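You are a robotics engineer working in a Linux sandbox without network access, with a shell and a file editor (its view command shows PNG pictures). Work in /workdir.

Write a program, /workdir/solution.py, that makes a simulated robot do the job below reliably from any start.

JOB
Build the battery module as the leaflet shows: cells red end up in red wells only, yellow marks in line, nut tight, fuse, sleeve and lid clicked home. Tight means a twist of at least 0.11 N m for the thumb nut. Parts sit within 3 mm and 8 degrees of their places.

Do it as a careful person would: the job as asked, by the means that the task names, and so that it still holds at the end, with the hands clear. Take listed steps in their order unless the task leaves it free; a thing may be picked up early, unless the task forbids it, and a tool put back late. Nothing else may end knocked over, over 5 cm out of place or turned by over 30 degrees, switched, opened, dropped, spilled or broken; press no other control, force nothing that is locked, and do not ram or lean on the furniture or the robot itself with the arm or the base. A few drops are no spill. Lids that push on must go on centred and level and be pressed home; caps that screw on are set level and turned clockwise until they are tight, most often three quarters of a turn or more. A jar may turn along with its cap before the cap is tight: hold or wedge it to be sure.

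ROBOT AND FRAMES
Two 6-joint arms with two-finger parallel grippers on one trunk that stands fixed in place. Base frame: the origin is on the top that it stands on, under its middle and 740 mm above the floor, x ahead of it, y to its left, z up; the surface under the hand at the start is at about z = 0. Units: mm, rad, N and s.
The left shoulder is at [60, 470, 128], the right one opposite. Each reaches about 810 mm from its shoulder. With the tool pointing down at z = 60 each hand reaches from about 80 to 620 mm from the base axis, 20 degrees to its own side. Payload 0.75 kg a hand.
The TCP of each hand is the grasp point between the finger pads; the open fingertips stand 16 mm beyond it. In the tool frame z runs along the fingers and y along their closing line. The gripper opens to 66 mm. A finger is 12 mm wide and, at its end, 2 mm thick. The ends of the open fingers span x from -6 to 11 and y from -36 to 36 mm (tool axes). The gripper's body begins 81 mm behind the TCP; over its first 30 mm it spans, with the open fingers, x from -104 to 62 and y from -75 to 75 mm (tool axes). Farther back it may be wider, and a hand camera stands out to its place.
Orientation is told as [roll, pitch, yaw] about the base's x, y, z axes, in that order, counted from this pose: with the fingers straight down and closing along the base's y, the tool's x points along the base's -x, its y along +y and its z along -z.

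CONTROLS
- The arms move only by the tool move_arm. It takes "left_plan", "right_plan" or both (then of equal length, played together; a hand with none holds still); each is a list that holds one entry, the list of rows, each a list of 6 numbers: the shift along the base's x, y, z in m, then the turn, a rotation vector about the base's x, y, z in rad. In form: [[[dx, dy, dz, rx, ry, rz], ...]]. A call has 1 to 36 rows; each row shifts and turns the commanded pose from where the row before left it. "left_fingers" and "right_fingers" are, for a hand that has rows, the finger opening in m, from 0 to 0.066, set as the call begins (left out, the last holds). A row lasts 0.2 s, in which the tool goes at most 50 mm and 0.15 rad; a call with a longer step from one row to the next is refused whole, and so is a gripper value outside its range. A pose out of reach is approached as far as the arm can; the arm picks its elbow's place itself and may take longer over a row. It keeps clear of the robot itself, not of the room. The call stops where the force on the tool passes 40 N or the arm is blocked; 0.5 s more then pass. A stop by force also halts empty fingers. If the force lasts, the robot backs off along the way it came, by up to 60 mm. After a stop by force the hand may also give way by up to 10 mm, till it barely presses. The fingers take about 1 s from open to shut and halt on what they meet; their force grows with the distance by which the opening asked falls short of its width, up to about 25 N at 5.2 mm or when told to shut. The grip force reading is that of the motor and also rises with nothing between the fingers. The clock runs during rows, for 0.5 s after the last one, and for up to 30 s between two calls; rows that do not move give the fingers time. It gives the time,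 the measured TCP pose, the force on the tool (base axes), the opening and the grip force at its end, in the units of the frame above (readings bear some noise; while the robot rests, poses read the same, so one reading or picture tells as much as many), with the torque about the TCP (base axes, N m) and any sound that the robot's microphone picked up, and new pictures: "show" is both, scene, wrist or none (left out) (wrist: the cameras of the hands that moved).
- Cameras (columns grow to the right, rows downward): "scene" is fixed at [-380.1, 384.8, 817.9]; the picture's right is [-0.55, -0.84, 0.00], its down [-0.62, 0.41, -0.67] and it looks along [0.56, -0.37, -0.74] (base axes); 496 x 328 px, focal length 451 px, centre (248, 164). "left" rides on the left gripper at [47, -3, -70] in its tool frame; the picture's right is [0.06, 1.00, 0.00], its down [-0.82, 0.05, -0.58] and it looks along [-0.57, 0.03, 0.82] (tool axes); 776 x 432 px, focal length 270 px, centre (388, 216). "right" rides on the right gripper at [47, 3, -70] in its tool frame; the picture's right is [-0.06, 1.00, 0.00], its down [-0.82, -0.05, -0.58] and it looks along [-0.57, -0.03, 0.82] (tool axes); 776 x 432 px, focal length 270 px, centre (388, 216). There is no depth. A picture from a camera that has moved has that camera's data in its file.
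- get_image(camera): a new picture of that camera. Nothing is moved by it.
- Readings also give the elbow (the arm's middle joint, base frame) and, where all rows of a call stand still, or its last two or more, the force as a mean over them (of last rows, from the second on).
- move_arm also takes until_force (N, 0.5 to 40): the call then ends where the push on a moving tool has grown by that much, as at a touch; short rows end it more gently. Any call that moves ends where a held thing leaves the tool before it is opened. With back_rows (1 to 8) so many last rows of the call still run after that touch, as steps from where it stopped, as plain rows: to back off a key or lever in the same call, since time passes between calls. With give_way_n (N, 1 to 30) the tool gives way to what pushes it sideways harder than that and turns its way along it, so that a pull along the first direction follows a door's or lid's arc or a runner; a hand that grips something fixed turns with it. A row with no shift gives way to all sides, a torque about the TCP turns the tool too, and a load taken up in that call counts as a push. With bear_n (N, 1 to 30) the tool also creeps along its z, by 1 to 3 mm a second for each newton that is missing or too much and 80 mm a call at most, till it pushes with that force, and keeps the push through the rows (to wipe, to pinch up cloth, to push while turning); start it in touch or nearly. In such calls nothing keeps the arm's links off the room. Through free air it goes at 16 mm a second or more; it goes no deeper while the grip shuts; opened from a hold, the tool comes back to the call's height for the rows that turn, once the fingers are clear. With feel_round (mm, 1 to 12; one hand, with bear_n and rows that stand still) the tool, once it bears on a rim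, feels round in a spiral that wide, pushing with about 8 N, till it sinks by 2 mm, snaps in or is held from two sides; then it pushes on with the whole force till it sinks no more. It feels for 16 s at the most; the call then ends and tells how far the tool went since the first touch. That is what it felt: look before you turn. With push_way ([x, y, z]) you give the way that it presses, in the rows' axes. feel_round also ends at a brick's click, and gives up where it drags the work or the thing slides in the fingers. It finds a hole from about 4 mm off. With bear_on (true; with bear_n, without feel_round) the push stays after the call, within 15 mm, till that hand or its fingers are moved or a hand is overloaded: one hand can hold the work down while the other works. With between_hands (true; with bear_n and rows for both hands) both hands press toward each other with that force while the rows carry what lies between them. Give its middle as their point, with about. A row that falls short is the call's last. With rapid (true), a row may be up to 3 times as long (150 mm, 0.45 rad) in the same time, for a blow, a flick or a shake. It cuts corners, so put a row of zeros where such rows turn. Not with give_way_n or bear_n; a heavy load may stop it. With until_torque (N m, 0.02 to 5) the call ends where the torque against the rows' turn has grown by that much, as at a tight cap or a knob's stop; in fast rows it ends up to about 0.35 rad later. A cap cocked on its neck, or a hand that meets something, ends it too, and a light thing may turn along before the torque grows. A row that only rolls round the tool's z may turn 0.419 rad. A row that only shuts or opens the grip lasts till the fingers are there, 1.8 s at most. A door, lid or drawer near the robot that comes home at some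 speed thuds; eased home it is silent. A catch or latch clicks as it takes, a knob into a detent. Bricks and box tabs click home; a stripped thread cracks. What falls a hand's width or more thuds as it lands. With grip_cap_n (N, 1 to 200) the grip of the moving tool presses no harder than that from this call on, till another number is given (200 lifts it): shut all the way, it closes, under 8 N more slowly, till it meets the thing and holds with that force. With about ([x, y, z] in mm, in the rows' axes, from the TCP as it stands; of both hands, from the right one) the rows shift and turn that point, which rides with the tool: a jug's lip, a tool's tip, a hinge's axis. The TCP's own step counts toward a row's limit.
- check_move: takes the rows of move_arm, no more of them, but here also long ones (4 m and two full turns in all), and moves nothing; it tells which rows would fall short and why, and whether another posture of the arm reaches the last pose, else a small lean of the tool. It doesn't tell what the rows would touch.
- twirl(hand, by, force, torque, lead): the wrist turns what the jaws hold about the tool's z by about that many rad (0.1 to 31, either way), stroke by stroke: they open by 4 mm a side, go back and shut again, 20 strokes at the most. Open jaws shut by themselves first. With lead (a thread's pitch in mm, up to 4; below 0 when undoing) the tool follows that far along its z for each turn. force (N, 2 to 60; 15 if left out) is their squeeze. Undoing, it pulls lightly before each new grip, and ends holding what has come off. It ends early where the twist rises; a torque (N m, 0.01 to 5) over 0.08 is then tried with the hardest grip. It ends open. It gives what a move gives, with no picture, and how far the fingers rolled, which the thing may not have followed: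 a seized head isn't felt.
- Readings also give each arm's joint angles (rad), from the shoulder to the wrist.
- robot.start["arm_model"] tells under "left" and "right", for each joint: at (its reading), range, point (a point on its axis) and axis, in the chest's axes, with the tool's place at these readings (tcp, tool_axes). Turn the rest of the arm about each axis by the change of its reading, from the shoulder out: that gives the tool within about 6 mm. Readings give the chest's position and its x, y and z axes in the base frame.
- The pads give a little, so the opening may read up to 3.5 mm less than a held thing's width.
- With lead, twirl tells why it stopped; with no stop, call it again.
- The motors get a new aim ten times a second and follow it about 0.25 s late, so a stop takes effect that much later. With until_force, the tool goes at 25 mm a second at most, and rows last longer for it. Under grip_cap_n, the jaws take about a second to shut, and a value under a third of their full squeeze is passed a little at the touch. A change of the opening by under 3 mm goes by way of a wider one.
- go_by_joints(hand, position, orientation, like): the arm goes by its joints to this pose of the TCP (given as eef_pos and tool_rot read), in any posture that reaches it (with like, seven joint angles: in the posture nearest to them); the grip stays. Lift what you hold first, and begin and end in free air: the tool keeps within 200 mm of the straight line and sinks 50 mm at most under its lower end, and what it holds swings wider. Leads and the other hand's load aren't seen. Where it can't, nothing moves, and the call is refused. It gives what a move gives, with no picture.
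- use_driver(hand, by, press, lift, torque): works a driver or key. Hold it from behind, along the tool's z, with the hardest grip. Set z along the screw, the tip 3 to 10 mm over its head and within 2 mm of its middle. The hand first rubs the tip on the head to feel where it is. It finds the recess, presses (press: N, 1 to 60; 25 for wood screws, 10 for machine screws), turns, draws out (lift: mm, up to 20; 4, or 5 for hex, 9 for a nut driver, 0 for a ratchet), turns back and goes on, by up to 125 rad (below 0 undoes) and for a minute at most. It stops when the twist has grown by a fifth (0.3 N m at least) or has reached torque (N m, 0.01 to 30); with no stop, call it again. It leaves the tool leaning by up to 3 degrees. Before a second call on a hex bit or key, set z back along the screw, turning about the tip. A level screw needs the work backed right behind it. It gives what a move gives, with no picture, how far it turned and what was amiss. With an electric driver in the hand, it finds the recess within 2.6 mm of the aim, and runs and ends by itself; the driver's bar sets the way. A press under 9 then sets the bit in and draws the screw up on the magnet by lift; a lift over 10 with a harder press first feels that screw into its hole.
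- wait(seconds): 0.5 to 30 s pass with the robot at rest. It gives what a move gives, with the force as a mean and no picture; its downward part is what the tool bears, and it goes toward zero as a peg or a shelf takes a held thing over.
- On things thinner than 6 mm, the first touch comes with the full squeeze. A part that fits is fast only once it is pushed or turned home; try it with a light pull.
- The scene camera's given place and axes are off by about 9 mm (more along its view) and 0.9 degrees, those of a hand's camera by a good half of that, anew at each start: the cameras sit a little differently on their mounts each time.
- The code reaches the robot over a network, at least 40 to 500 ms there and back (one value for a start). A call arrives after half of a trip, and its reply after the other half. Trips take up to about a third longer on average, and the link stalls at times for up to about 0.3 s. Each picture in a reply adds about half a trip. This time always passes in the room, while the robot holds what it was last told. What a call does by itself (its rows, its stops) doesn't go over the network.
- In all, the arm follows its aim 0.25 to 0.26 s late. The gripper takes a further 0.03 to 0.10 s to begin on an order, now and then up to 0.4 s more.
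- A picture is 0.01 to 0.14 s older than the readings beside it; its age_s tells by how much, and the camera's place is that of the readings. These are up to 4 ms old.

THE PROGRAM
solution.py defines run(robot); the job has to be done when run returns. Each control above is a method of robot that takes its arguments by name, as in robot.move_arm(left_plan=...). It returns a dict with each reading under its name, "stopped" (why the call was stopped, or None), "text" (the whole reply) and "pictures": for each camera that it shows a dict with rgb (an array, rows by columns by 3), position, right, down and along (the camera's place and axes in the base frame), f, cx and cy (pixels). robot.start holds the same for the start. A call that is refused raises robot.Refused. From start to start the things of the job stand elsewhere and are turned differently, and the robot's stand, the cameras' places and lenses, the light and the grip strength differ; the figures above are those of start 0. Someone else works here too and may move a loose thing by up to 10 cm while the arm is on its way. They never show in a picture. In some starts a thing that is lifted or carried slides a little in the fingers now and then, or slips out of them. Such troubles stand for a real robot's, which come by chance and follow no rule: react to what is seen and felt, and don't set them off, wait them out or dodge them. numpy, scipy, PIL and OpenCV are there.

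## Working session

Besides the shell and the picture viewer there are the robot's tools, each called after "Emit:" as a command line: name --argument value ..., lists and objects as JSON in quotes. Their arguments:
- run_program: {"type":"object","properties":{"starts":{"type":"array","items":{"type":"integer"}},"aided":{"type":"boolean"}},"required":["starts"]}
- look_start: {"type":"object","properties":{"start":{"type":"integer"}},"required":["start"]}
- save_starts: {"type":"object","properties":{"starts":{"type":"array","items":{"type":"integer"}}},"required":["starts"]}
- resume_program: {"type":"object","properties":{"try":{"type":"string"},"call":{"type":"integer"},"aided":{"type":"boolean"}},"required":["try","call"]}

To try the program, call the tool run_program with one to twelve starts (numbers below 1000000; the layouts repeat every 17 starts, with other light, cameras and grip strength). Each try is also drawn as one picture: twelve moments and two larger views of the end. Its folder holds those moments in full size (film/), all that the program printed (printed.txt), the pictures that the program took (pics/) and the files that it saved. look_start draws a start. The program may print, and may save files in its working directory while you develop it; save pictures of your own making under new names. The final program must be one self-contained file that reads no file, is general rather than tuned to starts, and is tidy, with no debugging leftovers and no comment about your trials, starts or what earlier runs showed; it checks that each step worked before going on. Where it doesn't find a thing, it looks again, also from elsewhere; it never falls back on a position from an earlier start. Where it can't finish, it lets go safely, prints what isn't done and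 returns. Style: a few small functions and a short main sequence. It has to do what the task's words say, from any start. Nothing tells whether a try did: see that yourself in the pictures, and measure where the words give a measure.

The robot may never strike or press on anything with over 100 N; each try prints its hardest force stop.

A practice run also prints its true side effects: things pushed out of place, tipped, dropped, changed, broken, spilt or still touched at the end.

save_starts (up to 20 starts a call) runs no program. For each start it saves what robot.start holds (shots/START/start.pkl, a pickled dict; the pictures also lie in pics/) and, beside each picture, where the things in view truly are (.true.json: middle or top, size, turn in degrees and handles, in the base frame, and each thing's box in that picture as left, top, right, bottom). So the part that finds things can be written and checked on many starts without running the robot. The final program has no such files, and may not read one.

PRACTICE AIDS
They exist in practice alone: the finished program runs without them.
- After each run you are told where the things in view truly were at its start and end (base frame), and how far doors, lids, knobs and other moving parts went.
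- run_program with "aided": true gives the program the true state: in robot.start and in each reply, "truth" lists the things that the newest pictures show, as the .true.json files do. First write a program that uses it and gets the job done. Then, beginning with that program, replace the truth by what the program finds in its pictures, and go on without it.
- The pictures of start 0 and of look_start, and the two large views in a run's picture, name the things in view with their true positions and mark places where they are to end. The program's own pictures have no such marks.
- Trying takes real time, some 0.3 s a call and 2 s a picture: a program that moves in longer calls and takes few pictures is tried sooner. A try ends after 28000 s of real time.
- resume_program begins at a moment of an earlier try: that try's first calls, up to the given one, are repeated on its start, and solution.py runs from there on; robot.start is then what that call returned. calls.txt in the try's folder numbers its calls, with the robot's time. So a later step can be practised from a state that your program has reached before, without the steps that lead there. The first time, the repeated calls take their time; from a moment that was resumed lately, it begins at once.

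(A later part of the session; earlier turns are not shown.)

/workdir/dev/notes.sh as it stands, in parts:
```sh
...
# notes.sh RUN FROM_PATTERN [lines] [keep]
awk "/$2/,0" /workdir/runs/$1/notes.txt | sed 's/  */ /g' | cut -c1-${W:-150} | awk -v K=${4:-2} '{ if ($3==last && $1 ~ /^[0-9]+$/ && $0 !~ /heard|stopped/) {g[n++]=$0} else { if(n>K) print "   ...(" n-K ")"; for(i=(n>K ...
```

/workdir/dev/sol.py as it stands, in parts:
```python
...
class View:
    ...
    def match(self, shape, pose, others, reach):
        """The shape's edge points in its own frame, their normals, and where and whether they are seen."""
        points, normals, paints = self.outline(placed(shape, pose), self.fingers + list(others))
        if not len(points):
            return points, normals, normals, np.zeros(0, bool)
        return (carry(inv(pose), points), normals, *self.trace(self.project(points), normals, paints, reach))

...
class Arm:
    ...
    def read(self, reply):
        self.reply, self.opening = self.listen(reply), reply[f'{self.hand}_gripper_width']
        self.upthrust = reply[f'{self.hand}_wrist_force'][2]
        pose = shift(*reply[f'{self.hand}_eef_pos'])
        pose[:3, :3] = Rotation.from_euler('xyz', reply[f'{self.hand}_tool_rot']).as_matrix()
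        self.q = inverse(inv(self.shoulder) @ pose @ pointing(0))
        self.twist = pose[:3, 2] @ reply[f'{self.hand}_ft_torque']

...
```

```bash
cd /workdir/dev && cat > f1.py <<'EOF'
"""f1.py step runs...: force against level in each tap"""
import re,sys,glob
st=sys.argv[1]
for d in sorted(sum([glob.glob(f'/workdir/runs/{r}_start*') for r in sys.argv[2:]],[])):
    txt=open(d+'/notes.txt').read()
    if f'== step {st} ' not in txt: continue
    txt=txt.split(f'== step {st} ')[1].split('== step')[0]; seq=[]; seat=None; n=0
    def flush():
        global seq,seat,n
        if seat is not None:
            n+=1
            if n<=4: print(d[-11:],' '.join(f'{z-seat:.1f}:{f:.0f}{"*"*h}' for z,f,h in seq if z-seat<9))
        seq=[];seat=None
    for line in txt.split('\n'):
        m=re.match(r'\s+\d+ [lr] glide\s+\[([^\]]*)\] F \[([^\]]*)\]',line)
        if m: seq.append((float(m[1].split()[2]),float(m[2].split()[2]),'heard' in line))
        elif line.startswith('   level'): seat=seq[-1][0]-float(line.split()[1]) if seq else None
        else: flush()
EOF
python f1.py 12 024 025; echo; python f1.py 14 024 025
```

```text
/024_start0 7.5:2 6.2:4 5.2:8 4.3:8 3.0:10 -0.2:13*
024_start21 6.8:4 6.8:4 5.7:8 5.3:8
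024_start21 8.9:3 8.5:5 7.5:5 7.3:7 6.9:7 6.1:8
024_start21 8.6:4 8.6:5 8.4:7 8.4:8 8.4:10
024_start21 7.4:4 6.0:7 6.0:8 6.0:9
024_start25 6.5:3 4.9:2 2.4:3 -1.2:6 -1.3:6 -1.4:9 -1.5:9 -1.6:11 -1.7:12 -1.8:14 -1.9:16 -2.0:18 -2.2:22 -2.3:23 -2.5:25
024_start25 7.7:4 5.9:4 2.4:4 -1.3:8 -1.5:9 -1.4:11 -1.3:13 -1.5:15 -1.8:17 -1.9:20 -2.1:22 -2.6:24 -4.3:27
024_start25 8.9:2 4.9:3 4.2:4 2.4:4 -1.1:5 -1.4:8 -1.3:8 -1.4:11 -1.6:12 -1.7:14 -1.8:17 -1.8:18 -1.9:21 -2.1:24 -2.7:25
024_start25 6.9:4 2.6:4 -1.1:5 -1.4:10 -1.3:11 -1.7:13 -1.8:15 -1.7:18 -1.9:19 -2.1:22 -2.1:23 -2.6:26
024_start26 8.0:-2 7.0:5 5.7:6 5.3:7 4.4:7 4.1:8 1.6:9 -0.4:14*
024_start31 7.4:4 5.2:6 3.9:9 1.2:9 -0.6:13*
024_start33 6.5:5 5.7:5 3.9:7 3.9:4 3.7:8 2.5:11 -0.7:10*
025_start18 7.4:3 6.7:5 5.0:5 4.2:6 4.2:6 4.2:7 3.7:7 3.6:7 2.4:10 0.3:10*
025_start19 8.4:4 5.9:4 4.6:6 4.3:6 4.1:7 4.2:6 4.1:6 4.1:8 2.7:9 0.5:10 -1.4:13*
025_start20 8.4:3 6.3:4 6.0:3 4.9:8 3.5:9 1.6:10 -0.4:13*
025_start22 6.9:4 5.7:5 4.6:7 3.7:9 -0.4:10*
025_start24 7.1:5 5.7:7 5.3:8
025_start24 8.7:2 7.1:4 6.3:6 5.0:9 4.0:12
025_start24 
025_start24 6.8:8
025_start27 9.0:-2 8.7:3 7.0:6 6.5:7 5.2:8
025_start27 8.8:4 8.2:4 7.5:6 7.1:8
025_start27 8.2:4 8.1:5 7.9:8
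025_start27 8.4:4 7.3:4 6.5:5 6.1:6 5.9:8
025_start28 8.1:4 5.9:5 4.1:8 2.6:12 -0.7:12*
025_start30 8.7:2 6.7:3 4.8:4 3.8:9 2.9:10 -0.9:11*

/024_start0 7.2:3 4.7:4 4.5:4 2.6:4 0.6:7 0.4:9 -0.6:12*
024_start26 9.0:3 6.4:3 3.6:3 0.6:6 0.3:10 0.2:12 -0.6:15*
024_start31 7.5:3 3.4:3 0.8:5 0.5:7 0.2:9 -0.8:11*
024_start33 5.8:6 2.1:6 1.7:6 1.3:8 1.2:11 1.0:13 0.1:14*
025_start18 8.1:4 6.3:4 4.7:5 4.2:5 3.7:3 3.3:3 1.1:6 1.2:4 0.2:9*
025_start19 6.7:3 6.2:8
025_start19 7.2:5 6.5:8 6.0:8
025_start19 8.5:5 8.1:8
025_start19 6.5:4 6.2:6 2.1:3 1.7:8 1.4:12 1.1:13 0.4:15*
025_start20 8.8:3 8.6:4 6.5:4 2.3:3 1.3:8 1.0:11 0.3:13 -0.2:16*
025_start22 6.8:3 5.2:5 2.0:2 1.0:12 0.3:16*
025_start24 7.8:3 4.1:3 3.2:4 0.9:9 0.8:13 -0.4:16*
025_start28 6.8:3 6.1:3 5.7:4 4.6:5 1.6:5 1.1:8 1.0:11 0.7:13 0.3:15 -0.4:17*
```

```bash
cd /workdir/dev && for s in 31 32; do echo "== $s"; grep -E "^(SURVEY|PLAN|TROUBLE|== step 1?[189])" ../runs/025_start$s/notes.txt | sed 's/  */ /g; s/cel([^)]*) //g' | awk '/SURVEY/||f; /== step 8/{f=1}' | cut -c1-170 | head -22; done
```

```text
== 31
SURVEY v8..29 60 s sle(381,-242,67) pla(396,-79,12) boa(584,-284,14/10) lid(583,-349,8) nut(308,114,14/71) pil(183,-192,2/90) pil(441,-331,6) fus(308,-196,11)
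PLAN 321 2.8 0s right pillar build [ 443. -331. 19. 0. 15. -9.] [259. -52. 120. -0. 15. 165.]
== step 9 pillar 356
PLAN 356 7.2 2s right pillar RELAY [ 182. -182. 9. -0. 45. 99.] [ 207. -207. 18. -0. -45. -45.]
TROUBLE 358 the pillar is not where it was
PLAN 358 0.6 0s right pillar build [ 182. -186. 21. -0. -0. 61.] [ 306. -53. 121. -0. 0. -179.]
== step 10 control board 393
PLAN 393 2.3 0s right control board build [ 583. -283. 23. 8. -6. -125.] [285. -54. 132. -0. -0. 91.]
== step 11 thumb nut 430
PLAN 430 5.7 2s left thumb nut RELAY [302. 108. 23. -15. -40. 66.] [162. 50. 24. 0. 30. -0.]
TROUBLE 433 the thumb nut is not where it was
PLAN 433 3.8 1s left thumb nut RELAY [330. 193. 22. 0. -0. -42.] [ 226. 52. 26. 0. -0. -105.]
TROUBLE 435 the thumb nut is not where it was
PLAN 435 5.8 1s left thumb nut RELAY [313. 180. 29. -1. 44. 83.] [ 224. 58. 24. 0. -30. -105.]
TROUBLE 437 the thumb nut is not where it was
PLAN 437 5.7 1s left thumb nut RELAY [301. 133. 28. -2. 43. 64.] [156. 46. 24. 0. -30. 165.]
TROUBLE 439 the thumb nut is not where it was
PLAN 439 5.6 2s left thumb nut RELAY [143. 219. 22. 0. 45. -19.] [186. 10. 24. 0. -30. 45.]
TROUBLE 441 the thumb nut is not where it was
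PLAN 441 5.9 2s left thumb nut RELAY [ 219. 396. 17. -20. 43. -122.] [ 144. 28. 24. 0. -30. -165.]
TROUBLE 443 the thumb nut is not where it was
PLAN 443 7.3 2s left thumb nut RELAY [333. 339. 20. 17. -28. -26.] [231. 56. 22. 0. 45. 30.]
== 32
SURVEY v8..28 60 s sle(463,-37,68) pla(277,-41,12) boa(315,-257,16/9) lid(463,-200,7) nut(434,120,24/70) pil(51,93,5/90) pil(352,20,8) fus(366,-47,10)
PLAN 324 4.9 0s left pillar build [352. 20. 21. -0. 0. 164.] [264. 100. 119. -0. -0. -31.]
== step 9 pillar 360
PLAN 360 9.6 2s left pillar RELAY [ 60. 89. 12. 0. -45. 155.] [116. 157. 18. 0. 45. -75.]
TROUBLE 362 the pillar is not where it was
PLAN 362 2.7 0s left pillar build [58. 93. 18. 0. 15. 14.] [308. 99. 120. -0. 15. -15.]
== step 10 control board 398
PLAN 398 6.9 1s right control board build [ 310. -259. 24. 3. -21. 16.] [284. 94. 130. -0. -30. 90.]
== step 11 thumb nut 471
PLAN 471 1.2 15s right sleeve RELAY [467. -79. 131. 1. -14. 6.] [219. -42. 131. -0. -15. 60.]
TROUBLE 495 no thumb nut can be taken
SURVEY v119..141 106 s sle(181,-17,68) lid(465,-202,7) nut(432,119,18/63) fus(364,-47,11)
PLAN 542 15.0 4s left thumb nut RELAY [429. 113. 28. 33. -23. 5.] [257. 204. 24. -0. 5. 60.]
TROUBLE 552 the thumb nut is not in the fingers
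PLAN 552 15.4 3s left thumb nut RELAY [426. 120. 28. 4. -23. -2.] [188. 176. 24. 0. 5. 180.]
TROUBLE 554 the thumb nut is not where it was
SURVEY v145..167 98 s sle(181,-17,66) lid(464,-202,8) nut(314,543,145) fus(364,-46,12)
PLAN 601 0.2 0s left thumb nut build [314. 543. 158. 0. 0. 21.] [286. 95. 155. 0. -0. -61.]
TROUBLE 603 the thumb nut is not where it was
PLAN 603 5.8 1s left thumb nut RELAY [371. 474. 30. -1. 48. 49.] [ 266. 268. 24. 0. -30. -165.]
TROUBLE 605 the thumb nut is not where it was
PLAN 605 5.7 1s left thumb nut RELAY [ 331. 315. 28. -15. -31. -126.] [267. 262. 22. 0. 45. -30.]
```

```bash
cd /workdir && wc -l src/* dev/debug.py && cat src/10_geometry.py src/20_solids.py src/25_shapes.py
```

```text
  122 src/10_geometry.py
  122 src/20_solids.py
   46 src/25_shapes.py
  187 src/30_vision.py
  159 src/40_arm.py
   61 src/45_ways.py
   98 src/50_parts.py
   49 src/55_bench.py
  154 src/60_finding.py
  116 src/70_plan.py
  152 src/80_handling.py
  101 src/85_survey.py
  210 src/90_building.py
   77 dev/debug.py
 1654 total
"""Builds the battery module with two soft arms that are guided by their hand cameras.

Poses are 4 x 4 matrices in the base frame, in mm. A part's own frame stands on its
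lowest point, turned as the part is to sit in the module.
"""
import collections
import contextlib
import copy
import functools
import itertools

import cv2
import numpy as np
from numpy.linalg import inv, norm
from scipy.optimize import least_squares
from scipy.spatial.distance import cdist
from scipy.spatial.transform import Rotation
from scipy.stats import qmc

UP = np.array([0.0, 0.0, 1.0])


class Trouble(Exception):
    """A step did not go as meant."""


# ---------------------------------------------------------------- poses

def shift(x=0.0, y=0.0, z=0.0):
    return np.array([[1, 0, 0, x], [0, 1, 0, y], [0, 0, 1, z], [0, 0, 0, 1.0]])


def turn_x(angle):
    c, s = np.cos(angle), np.sin(angle)
    return np.array([[1, 0, 0, 0], [0, c, -s, 0], [0, s, c, 0], [0, 0, 0, 1]])


def turn_y(angle):
    c, s = np.cos(angle), np.sin(angle)
    return np.array([[c, 0, s, 0], [0, 1, 0, 0], [-s, 0, c, 0], [0, 0, 0, 1]])


def turn_z(angle):
    c, s = np.cos(angle), np.sin(angle)
    return np.array([[c, -s, 0, 0], [s, c, 0, 0], [0, 0, 1, 0], [0, 0, 0, 1]])


def pointing(yaw, lean=0.0):
    """A tool whose camera faces the way of yaw and whose fingers lean that way from straight down."""
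    return turn_z(yaw) @ turn_y(np.pi - lean)


def carry(pose, points):
    return np.asarray(points, float) @ pose[:3, :3].T + pose[:3, 3]


def nudge(pose, step):
    """The pose after a shift and a turn (rotation vector) in its own axes."""
    change = shift(*step[:3])
    change[:3, :3] = cv2.Rodrigues(np.array(step[3:], float))[0]
    return pose @ change


def between(pose, other):
    """The nudge that leads from one pose to the other."""
    change = inv(pose) @ other
    return np.r_[change[:3, 3], Rotation.from_matrix(change[:3, :3]).as_rotvec()]


def scatter(frame, reach, count=1500):
    """Moves that fill a range evenly; its reach is in mm and mrad of the frame's axes."""
    steps = np.zeros((count, 6))
    steps[:, np.nonzero(reach)[0]] = 2 * qmc.Halton(np.count_nonzero(reach), scramble=False).random(count) - 1
    steps *= reach * MILLI
    moves = np.tile(np.eye(4), (count, 1, 1))
    moves[:, :3, 3], moves[:, :3, :3] = steps[:, :3], Rotation.from_rotvec(steps[:, 3:]).as_matrix()
    return frame @ moves @ inv(frame)


def heading(vector):
    return np.arctan2(vector[1], vector[0])


def around(count):
    return np.arange(count) * 2 * np.pi / count


# ---------------------------------------------------------------- kinematics

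UPPER_ARM, FOREARM, HAND, CRANK = 305.9, 300.0, 199.75, 0.1959
JOINT_LOW = np.array([-2.9, -1.5, 0.52, -2.6, 0.25, -2.92])
JOINT_HIGH = np.array([2.9, 1.15, 2.75, 2.6, 2.12, 2.92])
FRICTION_BAND = np.array([4.4, 11.2, 5.9, 2.0, 1.5, 4.0]) / 1000
MILLI = np.array([1, 1, 1, 1e-3, 1e-3, 1e-3])


def forward(q):
    """The tool's pose from the shoulder."""
    upper, fore = q[1] + CRANK, q[1] + q[2]
    wrist = shift(UPPER_ARM * np.sin(upper) + FOREARM * np.sin(fore), 0,
                  UPPER_ARM * np.cos(upper) + FOREARM * np.cos(fore))
    return turn_z(q[0]) @ wrist @ turn_y(fore) @ turn_z(q[3]) @ turn_y(q[4]) @ turn_z(q[5]) @ shift(z=HAND)


def inverse(pose, least_bend=0.0):
    """The joint angles for a tool pose from the shoulder; a stretched arm where it is too far."""
    wrist = pose[:3, 3] - HAND * pose[:3, 2]
    bend = np.arccos(np.clip((wrist @ wrist - UPPER_ARM ** 2 - FOREARM ** 2) / (2 * UPPER_ARM * FOREARM), -1, 1))
    bend = max(bend, least_bend)
    upper = (np.arctan2(np.hypot(*wrist[:2]), wrist[2])
             - np.arctan2(FOREARM * np.sin(bend), UPPER_ARM + FOREARM * np.cos(bend)))
    hand = (turn_z(heading(wrist)) @ turn_y(upper + bend)).T @ pose
    return np.array([heading(wrist), upper - CRANK, bend + CRANK, heading(hand[:, 2]),
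                     np.arccos(np.clip(hand[2, 2], -1, 1)), np.arctan2(hand[2, 1], -hand[2, 0])])


def sag(q):
    """How far the arm's weight bends the joints from their aim."""
    upper, fore = np.sin(q[1] + CRANK), np.sin(q[1] + q[2])
    out = (turn_y(q[1] + q[2]) @ turn_z(q[3]) @ turn_y(q[4]))[0, 2]
    return np.array([0, 26.5 * upper + 2.3 * fore + 7.6 * out, 13.4 * fore - 6.2 * out, 0, 4.5 * out, 0]) / 1000


# ---------------------------------------------------------------- solids

# each paint in the shade and in full light; the table's also stands for any background
PAINTS = dict(table=((55, 70, 78), (130, 162, 188)), red=((60, 8, 7), (175, 55, 52)),
              white=((70, 74, 72), (225, 230, 226)), black=((11, 12, 14), (46, 51, 54)),
              steel=((75, 79, 78), (175, 180, 178)), grey=((58, 66, 70), (140, 148, 148)),
              blue=((19, 32, 57), (46, 88, 160)), yellow=((96, 86, 20), (215, 192, 45)),
              teal=((16, 53, 43), (52, 156, 120)), green=((22, 62, 34), (47, 126, 68)),
              brass=((48, 50, 27), (150, 126, 62)), pink=((72, 44, 61), (185, 116, 152)),
              slate=((9, 11, 16), (54, 62, 75)), bar=((60, 69, 86), (90, 101, 125)),
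              dark=((1, 1, 1), (16, 16, 12)), finger=((14, 16, 18), (55, 58, 58)))
PAINT = {name: number for number, name in enumerate(PAINTS)}
FAR = 1e9


def strokes(starts, ends):
    """Points along straight edges, with the edges' directions."""
    points, ways = [], []
    for start, end in zip(np.array(starts, float), np.array(ends, float)):
        length = norm(end - start)
        count = int(np.clip(length / 2, 0, 16))
        points.append(np.linspace(start, end, count + 2)[1:-1])
        ways.append(np.tile((end - start) / length, (count, 1)))
    return np.vstack(points), np.vstack(ways)


class Solid:
    """A simple shape whose side, top and bottom each have one paint."""

    def __init__(self, paints, at):
        names = paints.split()
        self.paints = np.array([PAINT[name] for name in (names + names[-1:] * 2)[:3]])
        self.pose = shift(*at)


class Rod(Solid):
    def __init__(self, paints, low, high, radius, at=(0, 0), bore=0.0):
        super().__init__(paints, at)
        self.low, self.high, self.radius, self.bore = low, high, radius, bore

    def hit(self, eye, rays):
        """How far each ray runs to this solid, and the paint that it meets."""
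        square, along = (rays[:, :2] ** 2).sum(1) + 1e-12, rays[:, :2] @ eye[:2]

        def crossings(radius):
            root = np.sqrt(np.maximum(along ** 2 - square * (eye[:2] @ eye[:2] - radius ** 2), 0))
            return (-along - root) / square, (-along + root) / square

        ends = (np.array([[self.low], [self.high]]) - eye[2]) / (rays[:, 2] + 1e-12)
        first, last = crossings(self.radius)
        enter, leave = np.maximum(ends.min(0), first), np.minimum(ends.max(0), last)
        if self.bore:
            first, last = crossings(self.bore)
            enter = np.where((enter > first) & (enter < last), last, enter)
        face = np.where(enter == ends.min(0), 1 + (rays[:, 2] > 0), 0)
        return np.where((enter < leave) & (enter > 0), enter, FAR), self.paints[face]

    def edges(self, eye):
        angles = heading(eye) + np.array([1, -1]) * np.arccos(min(1, self.radius / (norm(eye[:2]) + 1e-9)))
        flanks = self.radius * np.c_[np.cos(angles), np.sin(angles), [0, 0]]
        points, ways = strokes(flanks + self.low * UP, flanks + self.high * UP)
        for radius, height in itertools.product(filter(None, (self.radius, self.bore)), (self.low, self.high)):
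            angles = around(60 if radius > 25 else 24 if radius > 4.8 else 12)
            points = np.vstack([points, np.c_[radius * np.cos(angles), radius * np.sin(angles), height + 0 * angles]])
            ways = np.vstack([ways, np.c_[-np.sin(angles), np.cos(angles), 0 * angles]])
        return points, ways


class Block(Solid):
    def __init__(self, paints, low, high, outline, at=(0, 0), top_outline=None):
        super().__init__(paints, at)
        bottom = np.insert(np.array(outline, float), 2, low, axis=1)
        top = np.insert(np.array(top_outline or outline, float), 2, high, axis=1)
        sides = np.cross(np.roll(bottom, -1, 0) - bottom, top - bottom)
        self.normals = np.vstack([sides, UP, -UP])
        self.levels = np.r_[(sides * bottom).sum(1), high, -low]
        self.faces = np.r_[[0] * len(sides), 1, 2]
        self.lines = strokes([*top, *bottom, *bottom], [*np.roll(top, -1, 0), *np.roll(bottom, -1, 0), *top])

    def hit(self, eye, rays):
        slopes = self.normals @ rays.T
        runs = (self.levels - self.normals @ eye)[:, None] / (slopes + 1e-12)
        entries = np.where(slopes < 0, runs, -FAR)
        enter, leave = entries.max(0), np.where(slopes >= 0, runs, FAR).min(0)
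        return np.where((enter < leave) & (enter > 0), enter, FAR), self.paints[self.faces[entries.argmax(0)]]

    def edges(self, _):
        return self.lines


def oblong(length, width):
    return [(x * length / 2, y * width / 2) for x, y in ((-1, -1), (1, -1), (1, 1), (-1, 1))]


def placed(solids, pose):
    moved = [copy.copy(solid) for solid in solids]
    for solid in moved:
        solid.pose = pose @ solid.pose
    return moved


def cast(solids, eye, rays):
    """How far each ray runs to the nearest solid, and the paint that it meets there."""
    depth, paint = np.full(len(rays), FAR), np.zeros(len(rays), int)
    for solid in solids:
        axes = solid.pose[:3, :3]
        run, met = solid.hit((eye - solid.pose[:3, 3]) @ axes, rays @ axes)
        depth, paint = np.minimum(depth, run), np.where(run < depth, met, paint)
    return depth, paint


def edges_of(solids, eye):
    """Points on the solids' edges and outlines as seen from the eye, with their directions."""
    points, ways = [], []
    for solid in solids:
        axes = solid.pose[:3, :3]
        own_points, own_ways = solid.edges((eye - solid.pose[:3, 3]) @ axes)
        points.append(carry(solid.pose, own_points))
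        ways.append(own_ways @ axes.T)
    return np.vstack(points), np.vstack(ways)


# ---------------------------------------------------------------- shapes of the things

def label_strip(paint, low, high):
    return [Block(paint, low, high, [(-43.2 * np.cos(angle), -43.2 * np.sin(angle)) for angle in half])
            for half in (np.linspace(-0.7, 0, 4), np.linspace(0, 0.7, 4))]


def fingers(opening):
    finger = Block('finger', -60, 12.8, [(-27, 7.6), (26.5, 7.6), (23.4, 37.3), (-27, 37.3)], (0, opening / 2),
                   [(-0.5, 0), (9.6, 0), (9.4, 1.8), (-0.5, 1.8)])
    return [finger] + placed([finger], np.diag([1.0, -1, 1, 1]))


WELLS = [(0.0, 0.0, 'red')] + [(24.7 * np.cos(angle), 24.7 * np.sin(angle), paint)
                               for paint, first in (('red', np.pi / 6), ('white', np.pi / 2))
                               for angle in first + around(3)]
PINS = [(-22, 0), (22, 0)]
SOCKET, THREAD = -27, 6
BOARD_OUTLINE = [(27.5, 26), (10, 37), (-10, 37), (-27.5, 26), (-27.5, -26), (-10, -37), (10, -37), (27.5, -26)]
CHIPS = [(-19, 14, 8, 6), (-8, 24, 6, 8), (8, 24, 10, 10), (19, 14, 8, 6), (-19, -14, 4, 8), (19, -14, 4, 8)]

JIG_SHAPE = [Block('grey steel', 0, 8, oblong(120, 130)), Block('blue', 8, 17.8, oblong(8.1, 23.8), (48, 0)),
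             *[Block('blue', 8, 17.8, oblong(23.8, 8.1), (0, y)) for y in (-48, 48)],
             *[Block('blue', 8, 17.8, oblong(10.1, 8.2), (-49, y)) for y in (-9.7, 9.7)]]
FOOT_SHAPE = [Rod('black', 8, 26, 43), Rod('black', 26, 32.5, 39), Block('yellow', 8, 24, oblong(8.2, 10.2), (-47, 0)),
              *[Rod(paint, 29, 53, 12.5, (x, y), bore=10.95) for x, y, paint in WELLS]]
CELL_SHAPE = [Rod('teal', 0.8, 68.7, 10.68), Rod('red teal', 60.4, 68.8, 10.7), Rod('teal red', 68, 69.9, 9.7),
              Rod('steel', 69, 70, 4.2), Rod('teal steel', 0, 2, 8.9)]
PLATE_SHAPE = [Rod('white', 10, 14, 38.3), Rod('white', 14, 30, 7), Rod('steel', 30, 50, 2.8),
               Block('yellow', 14, 14.2, oblong(6.8, 11.8), (-33.4, 0)),
               *[Rod('brass', 14, 41, 2.3, pin) for pin in PINS],
               *[Block('grey', 14, 14.2, oblong(32, 10), (0, y)) for y in (-20, 20)]]
PILLAR_SHAPE = [Rod('brass', 0, 16, 5.95), Rod('dark', -0.01, 16.01, 2.7)]
BOARD_SHAPE = [Block('black', 0, 6.4, BOARD_OUTLINE), Block('green', 6.4, 8, BOARD_OUTLINE),
               *[Block('black', 8, 8.5, oblong(length, width), (x, y)) for x, y, length, width in CHIPS],
               *[Rod('dark', 7, 8.01, 3.05, hole) for hole in PINS + [(0, 0)]],
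               *[Block('white', 8, 15, oblong(2.5, 17.6), (x, SOCKET)) for x in (-8.55, 8.55)],
               *[Block('white', 8, 15, oblong(19.6, 2.5), (0, SOCKET + y)) for y in (-7.55, 7.55)]]
NUT_SHAPE = [Rod('brass', 0, 8.5, 6.9), Rod('black', 8.5, 20, 12.35), Rod('dark', -0.01, 20.01, 3.1)]
FUSE_SHAPE = [Block('pink', 0, 24, oblong(13.7, 11.75)), Block('white', 23, 24.05, oblong(11.4, 9.35))]
SLEEVE_SHAPE = [Rod('black', 0, 135, 43, bore=40), Rod('dark', 0, 0.1, 40),
                *label_strip('white', 54, 94.5), *label_strip('blue', 94.5, 105)]
LID_SHAPE = [Rod('slate', 0, 7, 38.4), Rod('slate', 7, 9, 43), Rod('slate', 9, 15, 41.1),
             Block('slate bar', 14, 15.05, oblong(8, 67))]
```

```bash
cd /workdir && cat src/30_vision.py src/40_arm.py
```

```text
# ---------------------------------------------------------------- seeing

Fit = collections.namedtuple('Fit', 'pose share count information')


def balanced(rgb):
    """The picture with exposure and colour cast evened out by the table's blue."""
    image = rgb.astype(np.float32)
    pixels = image[::4, ::4].reshape(-1, 3)
    red, green, blue = np.log(pixels + 1).T
    table = pixels[(green > 4.1) & (blue - red > 0.15) & (blue - red < 0.75) & (blue > green) & (green > red + 0.05)]
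    return image * np.float32((110, 140, 165) / np.median(table, 0)) if len(table) > 100 else image


def tint(colours):
    logs = np.log(np.asarray(colours, np.float32) + 15)
    return np.stack([logs[..., 0] - logs[..., 1], logs[..., 2] - logs[..., 1], 0.3 * logs.mean(-1)], -1)


def likeness_table(shade, light):
    """For all tints, how well they go with a paint in any light and with some gloss on it."""
    tints, table = TINT_CORNER + TINT_STEP * np.indices(TINT_SIZE).reshape(3, -1).T, 0
    for gloss, mirrored in itertools.product((0, 0.1, 0.22, 0.36), ((130, 162, 188), (250, 250, 250))):
        known = tint((1 - gloss) * np.geomspace(shade, light, 7) + gloss * np.array(mirrored))
        gaps = (cdist(tints, known) / (0.08 + 0.08 * norm(known[:, :2], axis=1))).min(1)
        table = np.maximum(table, (1 - 1.5 * gloss) * np.exp(-0.5 * gaps ** 2))
    return table.reshape(TINT_SIZE)


TINT_CORNER, TINT_STEP, TINT_SIZE = np.float32([-1.4, -1.6, 0.8]), 0.04, (75, 65, 24)
LIKENESS = np.float32([likeness_table(*paint) for paint in PAINTS.values()])
MEAN_TINTS = tint(list(PAINTS.values())).mean(1)


def likeness(tints, paints):
    cells = np.clip((tints - TINT_CORNER) / TINT_STEP + 0.5, 0, np.float32(TINT_SIZE) - 1).astype(int)
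    return LIKENESS[paints, cells[..., 0], cells[..., 1], cells[..., 2]]


def edge_likeness(sides, paints):
    """How well the tints on the two sides of places go with the edge between two paints."""
    paints = paints[:, :, None]
    own, other = likeness(sides, paints), likeness(sides, paints[::-1])
    own = np.where(paints == 0, np.maximum(own, 0.7 * (1 - other)), own)
    first, second = MEAN_TINTS[paints]
    passage = ((sides[1] - sides[0]) * (second - first)).sum(-1) / (((second - first) ** 2).sum(-1) + 1e-3)
    return np.sqrt(own[0] * own[1]) * np.where(paints.min(0) == 0, 1, np.clip(3 * passage, 0, 1))


def sample(image, pixels):
    pixels = pixels.astype(np.float32)
    return cv2.remap(image, pixels[..., 0], pixels[..., 1], cv2.INTER_LINEAR, borderMode=cv2.BORDER_REPLICATE)


class View:
    """A picture of a hand camera, in which shapes are fitted to the edges that it shows."""

    def __init__(self, arm, picture):
        self.arm, self.q, self.opening = arm, arm.q, arm.opening
        self.image, self.shown = balanced(picture['rgb']), {}
        self.focal, self.centre = picture['f'], np.array([picture['cx'], picture['cy']]) - 0.5
        self.locate()

    def locate(self):
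        """Takes the camera's place from what is now known of the arm."""
        self.tool = self.arm.tool_at(self.q)
        self.camera = self.tool @ self.arm.mount
        self.eye = self.camera[:3, 3]
        self.fingers = placed(fingers(self.opening), self.tool)

    def project(self, points):
        local = (np.asarray(points) - self.eye) @ self.camera[:3, :3]
        return local[..., :2] / np.maximum(local[..., 2:], 1) * self.focal + self.centre

    def rays(self, pixels):
        return np.c_[(pixels - self.centre) / self.focal, np.ones(len(pixels))] @ self.camera[:3, :3].T

    def frames(self, pixels):
        return (np.abs(pixels - self.centre) < self.centre - 3).all(-1)

    def outline(self, solids, others):
        """The solids' visible edges: points, their normals in the picture and the paints on both sides."""
        points, ways = edges_of(solids, self.eye)
        pixels = self.project(points)
        normals = (self.project(points + 0.1 * ways) - pixels)[:, ::-1] * [1, -1]
        normals /= norm(normals, axis=1, keepdims=True) + 1e-9
        across = np.vstack([pixels + step * normals for step in (-1.6, -0.4, 0.4, 1.6)])
        depths, paints = (each.reshape(4, -1) for each in cast(solids + others, self.eye, self.rays(across)))
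        depth = (points - self.eye) @ self.camera[:3, 2]
        clear = (paints[1] != paints[2]) & (paints[0] == paints[1]) & (paints[2] == paints[3])
        clear &= (paints != PAINT['finger']).all(0) | (not others)
        shown = clear & (depths[1:3].max(0) > depth - 0.7) & (depths[1:3].min(0) > depth - 6) & self.frames(pixels)
        return points[shown], normals[shown], paints[1:3, shown]

    def trace(self, pixels, normals, paints, reach):
        """Where the picture passes from one paint to the other near each pixel, and whether it does."""
        steps = np.arange(-reach - 2, reach + 2.1, 0.5)
        line = pixels[:, None] + steps[:, None] * normals[:, None]
        colours = sum(sample(self.image, line + k * (normals[:, ::-1] * [1, -1])[:, None]) for k in (-1, 0, 1)) / 3
        tints = tint(colours)
        alike = edge_likeness(np.array([tints[:, :-8], tints[:, 8:]]), paints)
        slope = norm(colours[:, 5:-3] - colours[:, 3:-5], axis=2)
        contrast = slope / np.sqrt(4 * colours[:, 4:-4].mean(2) + 4)
        peak = (slope[:, 1:-1] >= slope[:, 2:]) & (slope[:, 1:-1] > slope[:, :-2])
        score = peak * (np.sqrt(contrast) * alike * (contrast > 0.35))[:, 1:-1]
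        best, rows = score.argmax(1), np.arange(len(pixels))
        before, at, after = (slope[rows, best + k] for k in range(3))
        offsets = steps[5 + best] + 0.25 * (before - after) / np.minimum(before - 2 * at + after, -1e-6)
        found = score[rows, best] > 0.15
        return pixels + (found * offsets)[:, None] * normals, found

    def match(self, shape, pose, others, reach):
        """The shape's edge points in its own frame, their normals, and where and whether they are seen."""
        points, normals, paints = self.outline(placed(shape, pose), self.fingers + list(others))
        if not len(points):
            return points, normals, normals, np.zeros(0, bool)
        return (carry(inv(pose), points), normals, *self.trace(self.project(points), normals, paints, reach))

    def misses(self, pose, points, normals, targets, found):
        """By how many pixels the edges miss their targets, and how a nudge of the pose changes that."""
        seen = inv(self.camera) @ pose
        local = carry(seen, points)
        pulls = np.c_[normals, -(normals * local[:, :2]).sum(1) / local[:, 2]] * self.focal / local[:, 2:] @ seen[:3, :3]
        return ((targets - self.project(carry(pose, points))) * normals).sum(1), np.c_[pulls, np.cross(points, pulls)], found

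    def scores(self, solids, moves, others, blur):
        """How well the solids' edges match the picture after each of the moves, give or take blur pixels."""
        points, normals, paints = self.outline(solids, self.fingers + list(others))
        if len(points) < 6:
            return np.zeros(len(moves))
        some = np.linspace(0, len(points) - 1, min(len(points), 64)).astype(int)
        points, aside = points[some], normals[some] @ self.camera[:3, :2].T
        aside *= (points - self.eye) @ self.camera[:3, 2:3] * blur / self.focal
        spots = self.project(np.inner([points - aside, points + aside], moves[:, :3, :3]) + moves[:, :3, 3])
        sides = tint([sample(self.image, side) for side in spots])
        return np.where(self.frames(spots[0]), edge_likeness(sides, paints[:, some]), 0.2).mean(0)

    def favours(self, solids, others):
        """How much better the picture goes with the solids than without them, from -1 to 1."""
        corners = np.clip(self.project(edges_of(solids, self.eye)[0]), 0, 2 * self.centre)
        pixels = corners.min(0) + np.ptp(corners, axis=0) * np.indices((40, 40)).reshape(2, -1).T / 39
        with_them, without = (cast(scene + self.fingers, self.eye, self.rays(pixels))[1] for scene in (solids + others, others))
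        tints = tint(sample(self.image, pixels[None])[0])
        return (likeness(tints, with_them) - likeness(tints, without)).sum() / ((with_them != without).sum() + 10)

    def steepness(self):
        """How steeply each pixel looks down; zero at the fingers and toward the horizon."""
        rows, columns = self.image.shape[:2]
        rays = self.rays(np.mgrid[1.5:rows:4, 1.5:columns:4][::-1].reshape(2, -1).T)
        down = -rays[:, 2] / norm(rays, axis=1) * (cast(self.fingers, self.eye, rays)[0] == FAR)
        down = cv2.erode(np.float32(down * (down > 0.4)).reshape(rows // 4, -1), np.ones((5, 5)))
        return cv2.resize(down, (columns, rows), interpolation=cv2.INTER_NEAREST)

    def showing(self, paint):
        """How well each pixel goes with the paint, weighted by its steepness."""
        if paint not in self.shown:
            self.shown[paint] = np.float16(likeness(tint(cv2.blur(self.image, (3, 3))), PAINT[paint]) ** 2 * self.steepness)
        return np.float32(self.shown[paint])


def fit_shape(views, shape, guess, spread, others=(), reaches=(6, 3, 2, 2)):
    """The shape's pose; spread tells how far off the guess may be, in mm and mrad of its own axes."""
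    pose, trust = guess, np.diag(1 / (spread * MILLI) ** 2)
    for reach in reaches:
        matches = [view.match(shape, pose, others, reach) for view in views]
        for turn in range(5):
            misses, slopes, found = map(np.concatenate, zip(*(view.misses(pose, *match)
                                                             for view, match in zip(views, matches))))
            weights = found / (1 + (misses / max(0.6, reach / 2 / (1 + turn))) ** 2) ** 2
            information = slopes.T @ (weights[:, None] * slopes) + trust
            pull = slopes.T @ (weights * misses) - trust @ between(guess, pose)
            pose = nudge(pose, np.linalg.solve(information, pull))
    count = (found & (np.abs(misses) < 0.8 + 0.2 * len(views))).sum()
    return Fit(pose, count / (len(found) + 4), count, information)


def seek_shape(views, shape, guess, spread, moves, others=(), blur=2.5):
    """The best fit near the guess, or else after one of the moves."""
    best = fit_shape(views, shape, guess, spread, others)
    if best.share < 0.7:
        scores = sum(view.scores(placed(shape, guess), moves, others, blur) for view in views)
        for move in moves[np.argsort(-scores)[:3]]:
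            fit = fit_shape(views, shape, move @ guess, spread, others)
            best = fit if fit.share > best.share + 0.05 and fit.count > best.count else best
    return best

# ---------------------------------------------------------------- the arms

def camera_pose(picture):
    pose = shift(*picture['position'])
    pose[:3, :3] = Rotation.from_matrix(np.c_[picture['right'], picture['down'], picture['along']]).as_matrix()
    return pose


class Arm:
    """One arm. It keeps the commanded pose (aim), the joints' slack, the errors of its readings,
    the part in its fingers (load) and that part's pose in the tool's frame (held)."""

    # camera mount, joint zeros and stand, in mm and mrad
    ERROR_SPREAD = np.array([5, 5, 10, 12, 12, 12, 40, 40, 40, 40, 40, 40, 30, 30, 3, 15, 15])

    def __init__(self, robot, hand):
        self.robot, self.hand, self.side = robot, hand, 1 if hand == 'left' else -1
        self.shoulder, self.home = shift(60, 470 * self.side, 128), shift(300, 450 * self.side, 250) @ pointing(0, 0.3)
        self.sightings, self.clicks, self.slack = [], 0, np.zeros(6)
        self.load = self.held = None
        self.read(robot.start)
        self.given_mount = inv(self.shoulder @ forward(self.q)) @ camera_pose(robot.start['pictures'][hand])
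        self.assume(np.zeros(17))
        self.aim = shift(*forward(self.q - sag(self.q))[:3, 3]) @ pointing(0)

    def assume(self, errors):
        self.errors, self.zeros = errors, errors[6:12] / 1000
        self.mount = nudge(self.given_mount, errors[:6] * MILLI)
        self.stand = nudge(self.shoulder, np.r_[errors[12:], 0] * MILLI)

    def tool_at(self, q):
        return self.stand @ forward(q + self.zeros)

    def joints_for(self, pose):
        return inverse(inv(self.stand) @ pose) - self.zeros

    def joints_near(self, pose):
        """The joint angles that bring the tool as near to the pose as their ranges allow."""
        return np.clip(inverse(inv(self.stand) @ pose, JOINT_LOW[2] + self.zeros[2] - CRANK - 0.05) - self.zeros,
                       JOINT_LOW - 0.05, JOINT_HIGH + 0.05)

    @property
    def tool(self):
        return self.tool_at(self.q)

    def note(self, view, fit, of_fingers=False):
        """Keeps a sighting of the foot, or of the own fingers, for the calibration."""
        doubt = 0.25 * inv(fit.information) + np.diag((MILLI * [0.3, 0.3, 0.3, 2, 2, 2]) ** 2)
        self.sightings.append((None if of_fingers else view.q, inv(view.camera) @ fit.pose,
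                               np.linalg.cholesky(inv(doubt)).T))

    def calibrate(self, foot):
        def misses(errors):
            self.assume(errors)
            return np.concatenate([errors / self.ERROR_SPREAD] + [
                weight @ between(np.eye(4) if q is None else inv(self.tool_at(q)) @ foot, self.mount @ seen)
                for q, seen, weight in self.sightings])

        self.assume(least_squares(misses, self.errors, loss='soft_l1', f_scale=2, ftol=1e-4,
                                  x_scale=self.ERROR_SPREAD).x)

    def listen(self, reply):
        self.clicks += any(sound in str(reply.get('heard')) for sound in ('snap', 'click'))
        return reply

    def read(self, reply):
        self.reply, self.opening = self.listen(reply), reply[f'{self.hand}_gripper_width']
        self.upthrust = reply[f'{self.hand}_wrist_force'][2]
        pose = shift(*reply[f'{self.hand}_eef_pos'])
        pose[:3, :3] = Rotation.from_euler('xyz', reply[f'{self.hand}_tool_rot']).as_matrix()
        self.q = inverse(inv(self.shoulder) @ pose @ pointing(0))
        self.twist = pose[:3, 2] @ reply[f'{self.hand}_ft_torque']

    def send(self, aims, opening=None, **options):
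        """Leads the commanded pose through the aims, in rows that are short enough."""
        rows, aim_before, q_before = [], inverse(self.aim), self.q
        for aim in aims:
            step = aim[:3, 3] - self.aim[:3, 3]
            turn = Rotation.from_matrix(aim[:3, :3] @ self.aim[:3, :3].T).as_rotvec()
            count = int(max(norm(step) / 48, norm(turn) / 0.145)) + 1
            step = np.round(step / count, 1)
            rows += [[*(step / 1000).tolist(), *(turn / count).tolist()]] * count
            self.aim = shift(*(self.aim[:3, 3] + count * step - aim[:3, 3])) @ aim
        if opening is not None:
            options[f'{self.hand}_fingers'] = float(np.clip(opening, 0, 66)) / 1000
        for first in range(0, len(rows), 36):
            self.read(self.robot.move_arm(**{f'{self.hand}_plan': [rows[first:first + 36]]}, **options))
            short = [key for key in self.reply if 'out of reach' in key]
            if self.reply['stopped'] or short:
                self.aim, self.slack = forward(self.q - sag(self.q)), np.zeros(6)
                raise Trouble(self.reply['stopped'] or short[0])
        asked, went = inverse(self.aim) - aim_before, self.q - q_before
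        self.slack = np.where((np.abs(went) > 1e-3) & (asked * went > 0), np.sign(went) * FRICTION_BAND,
                              np.clip(self.slack + asked - went, -FRICTION_BAND, FRICTION_BAND))

    def follow(self, path, **options):
        """Goes through the joint angles of the path, aiming off by the sag and the friction."""
        aims, slack = [], self.slack
        for before, q in zip([self.q, *path], path):
            slack = np.clip(slack + 3 * (q - before), -FRICTION_BAND, FRICTION_BAND)
            aims.append(forward(q - sag(q) + 0.8 * slack))
        self.send(aims + aims[-1:], **options)

    def line(self, start, end, pace=30):
        """Joint angles along a straight way of the tool."""
        step = between(start, end)
        count = int(max(norm(step[:3]), 300 * norm(step[3:])) / pace) + 1
        return [self.joints_near(nudge(start, step * (k + 1) / count)) for k in range(count)]

    def swing(self, start, end):
        """Joint angles along an even turn of all joints."""
        probes = [self.tool_at(q) for q in np.linspace(start, end, 6)]
        steps = [between(*pair) for pair in zip(probes, probes[1:])]
        count = int(5 * max(max(norm(step[:3]) / 36, norm(step[3:]) / 0.12) for step in steps)) + 1
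        return list(np.linspace(start, end, count + 1)[1:])

    def push(self, step, pace=4, **options):
        """Shifts the commanded pose, and leaves the tool to follow as far as it can."""
        step = (forward(self.joints_for(shift(*step) @ self.tool)) - forward(self.q))[:3, 3]
        count = int(norm(step) / pace) + 1
        aims = [shift(*(step * (k + 1) / count)) @ self.aim for k in range(count)]
        self.send(aims + aims[-1:], **options)

    def steer(self, wanted, **options):
        """Shifts the tool a little, aiming so much farther as the joints' slack will swallow."""
        tool, step = self.tool, np.array(wanted, float)
        rates = np.array([self.joints_for(shift(*axis) @ tool) - self.q for axis in np.eye(3)]).T
        levers = np.array([self.tool_at(self.q + each / 1000)[:3, 3] - tool[:3, 3] for each in np.eye(6)]).T * 1000
        for _ in range(60):
            wound = self.slack + rates @ step
            step += 0.6 * (wanted - levers @ (wound - np.clip(wound, -FRICTION_BAND, FRICTION_BAND)))
        self.push(step, **options)

    def roll(self, angle, **options):
        """Turns the last joint alone, to the angle or till it is stopped; gives the torque against a clockwise turn."""
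        *others, start = inverse(self.aim)
        angles = np.linspace(start, angle, int(abs(angle - start) / 0.14) + 2)[1:]
        with contextlib.suppress(Trouble):
            self.send([forward([*others, each]) for each in (*angles, angle, angle)], **options)
        return self.twist

    def wiggle(self, angle):
        """Turns the load to and fro about its own upright."""
        frame = shift(*(self.aim - forward(self.q))[:3, 3]) @ forward(self.q) @ self.held
        self.send([frame @ turn_z(angle * np.sin(phase)) @ inv(frame) @ self.aim for phase in around(24)[::-1]])

    def anchor(self):
        """Reckons the commanded pose afresh from where the tool hangs in free air."""
        self.aim = forward(self.q - sag(self.q) + 0.8 * self.slack)

    def grip(self, opening, **options):
        self.send([self.aim] * 2, opening, **options)

    def look(self):
        picture = self.listen(self.robot.get_image(camera=self.hand))['pictures'][self.hand]
        self.q = inverse(inv(self.shoulder) @ camera_pose(picture) @ inv(self.given_mount))
        return View(self, picture)
```

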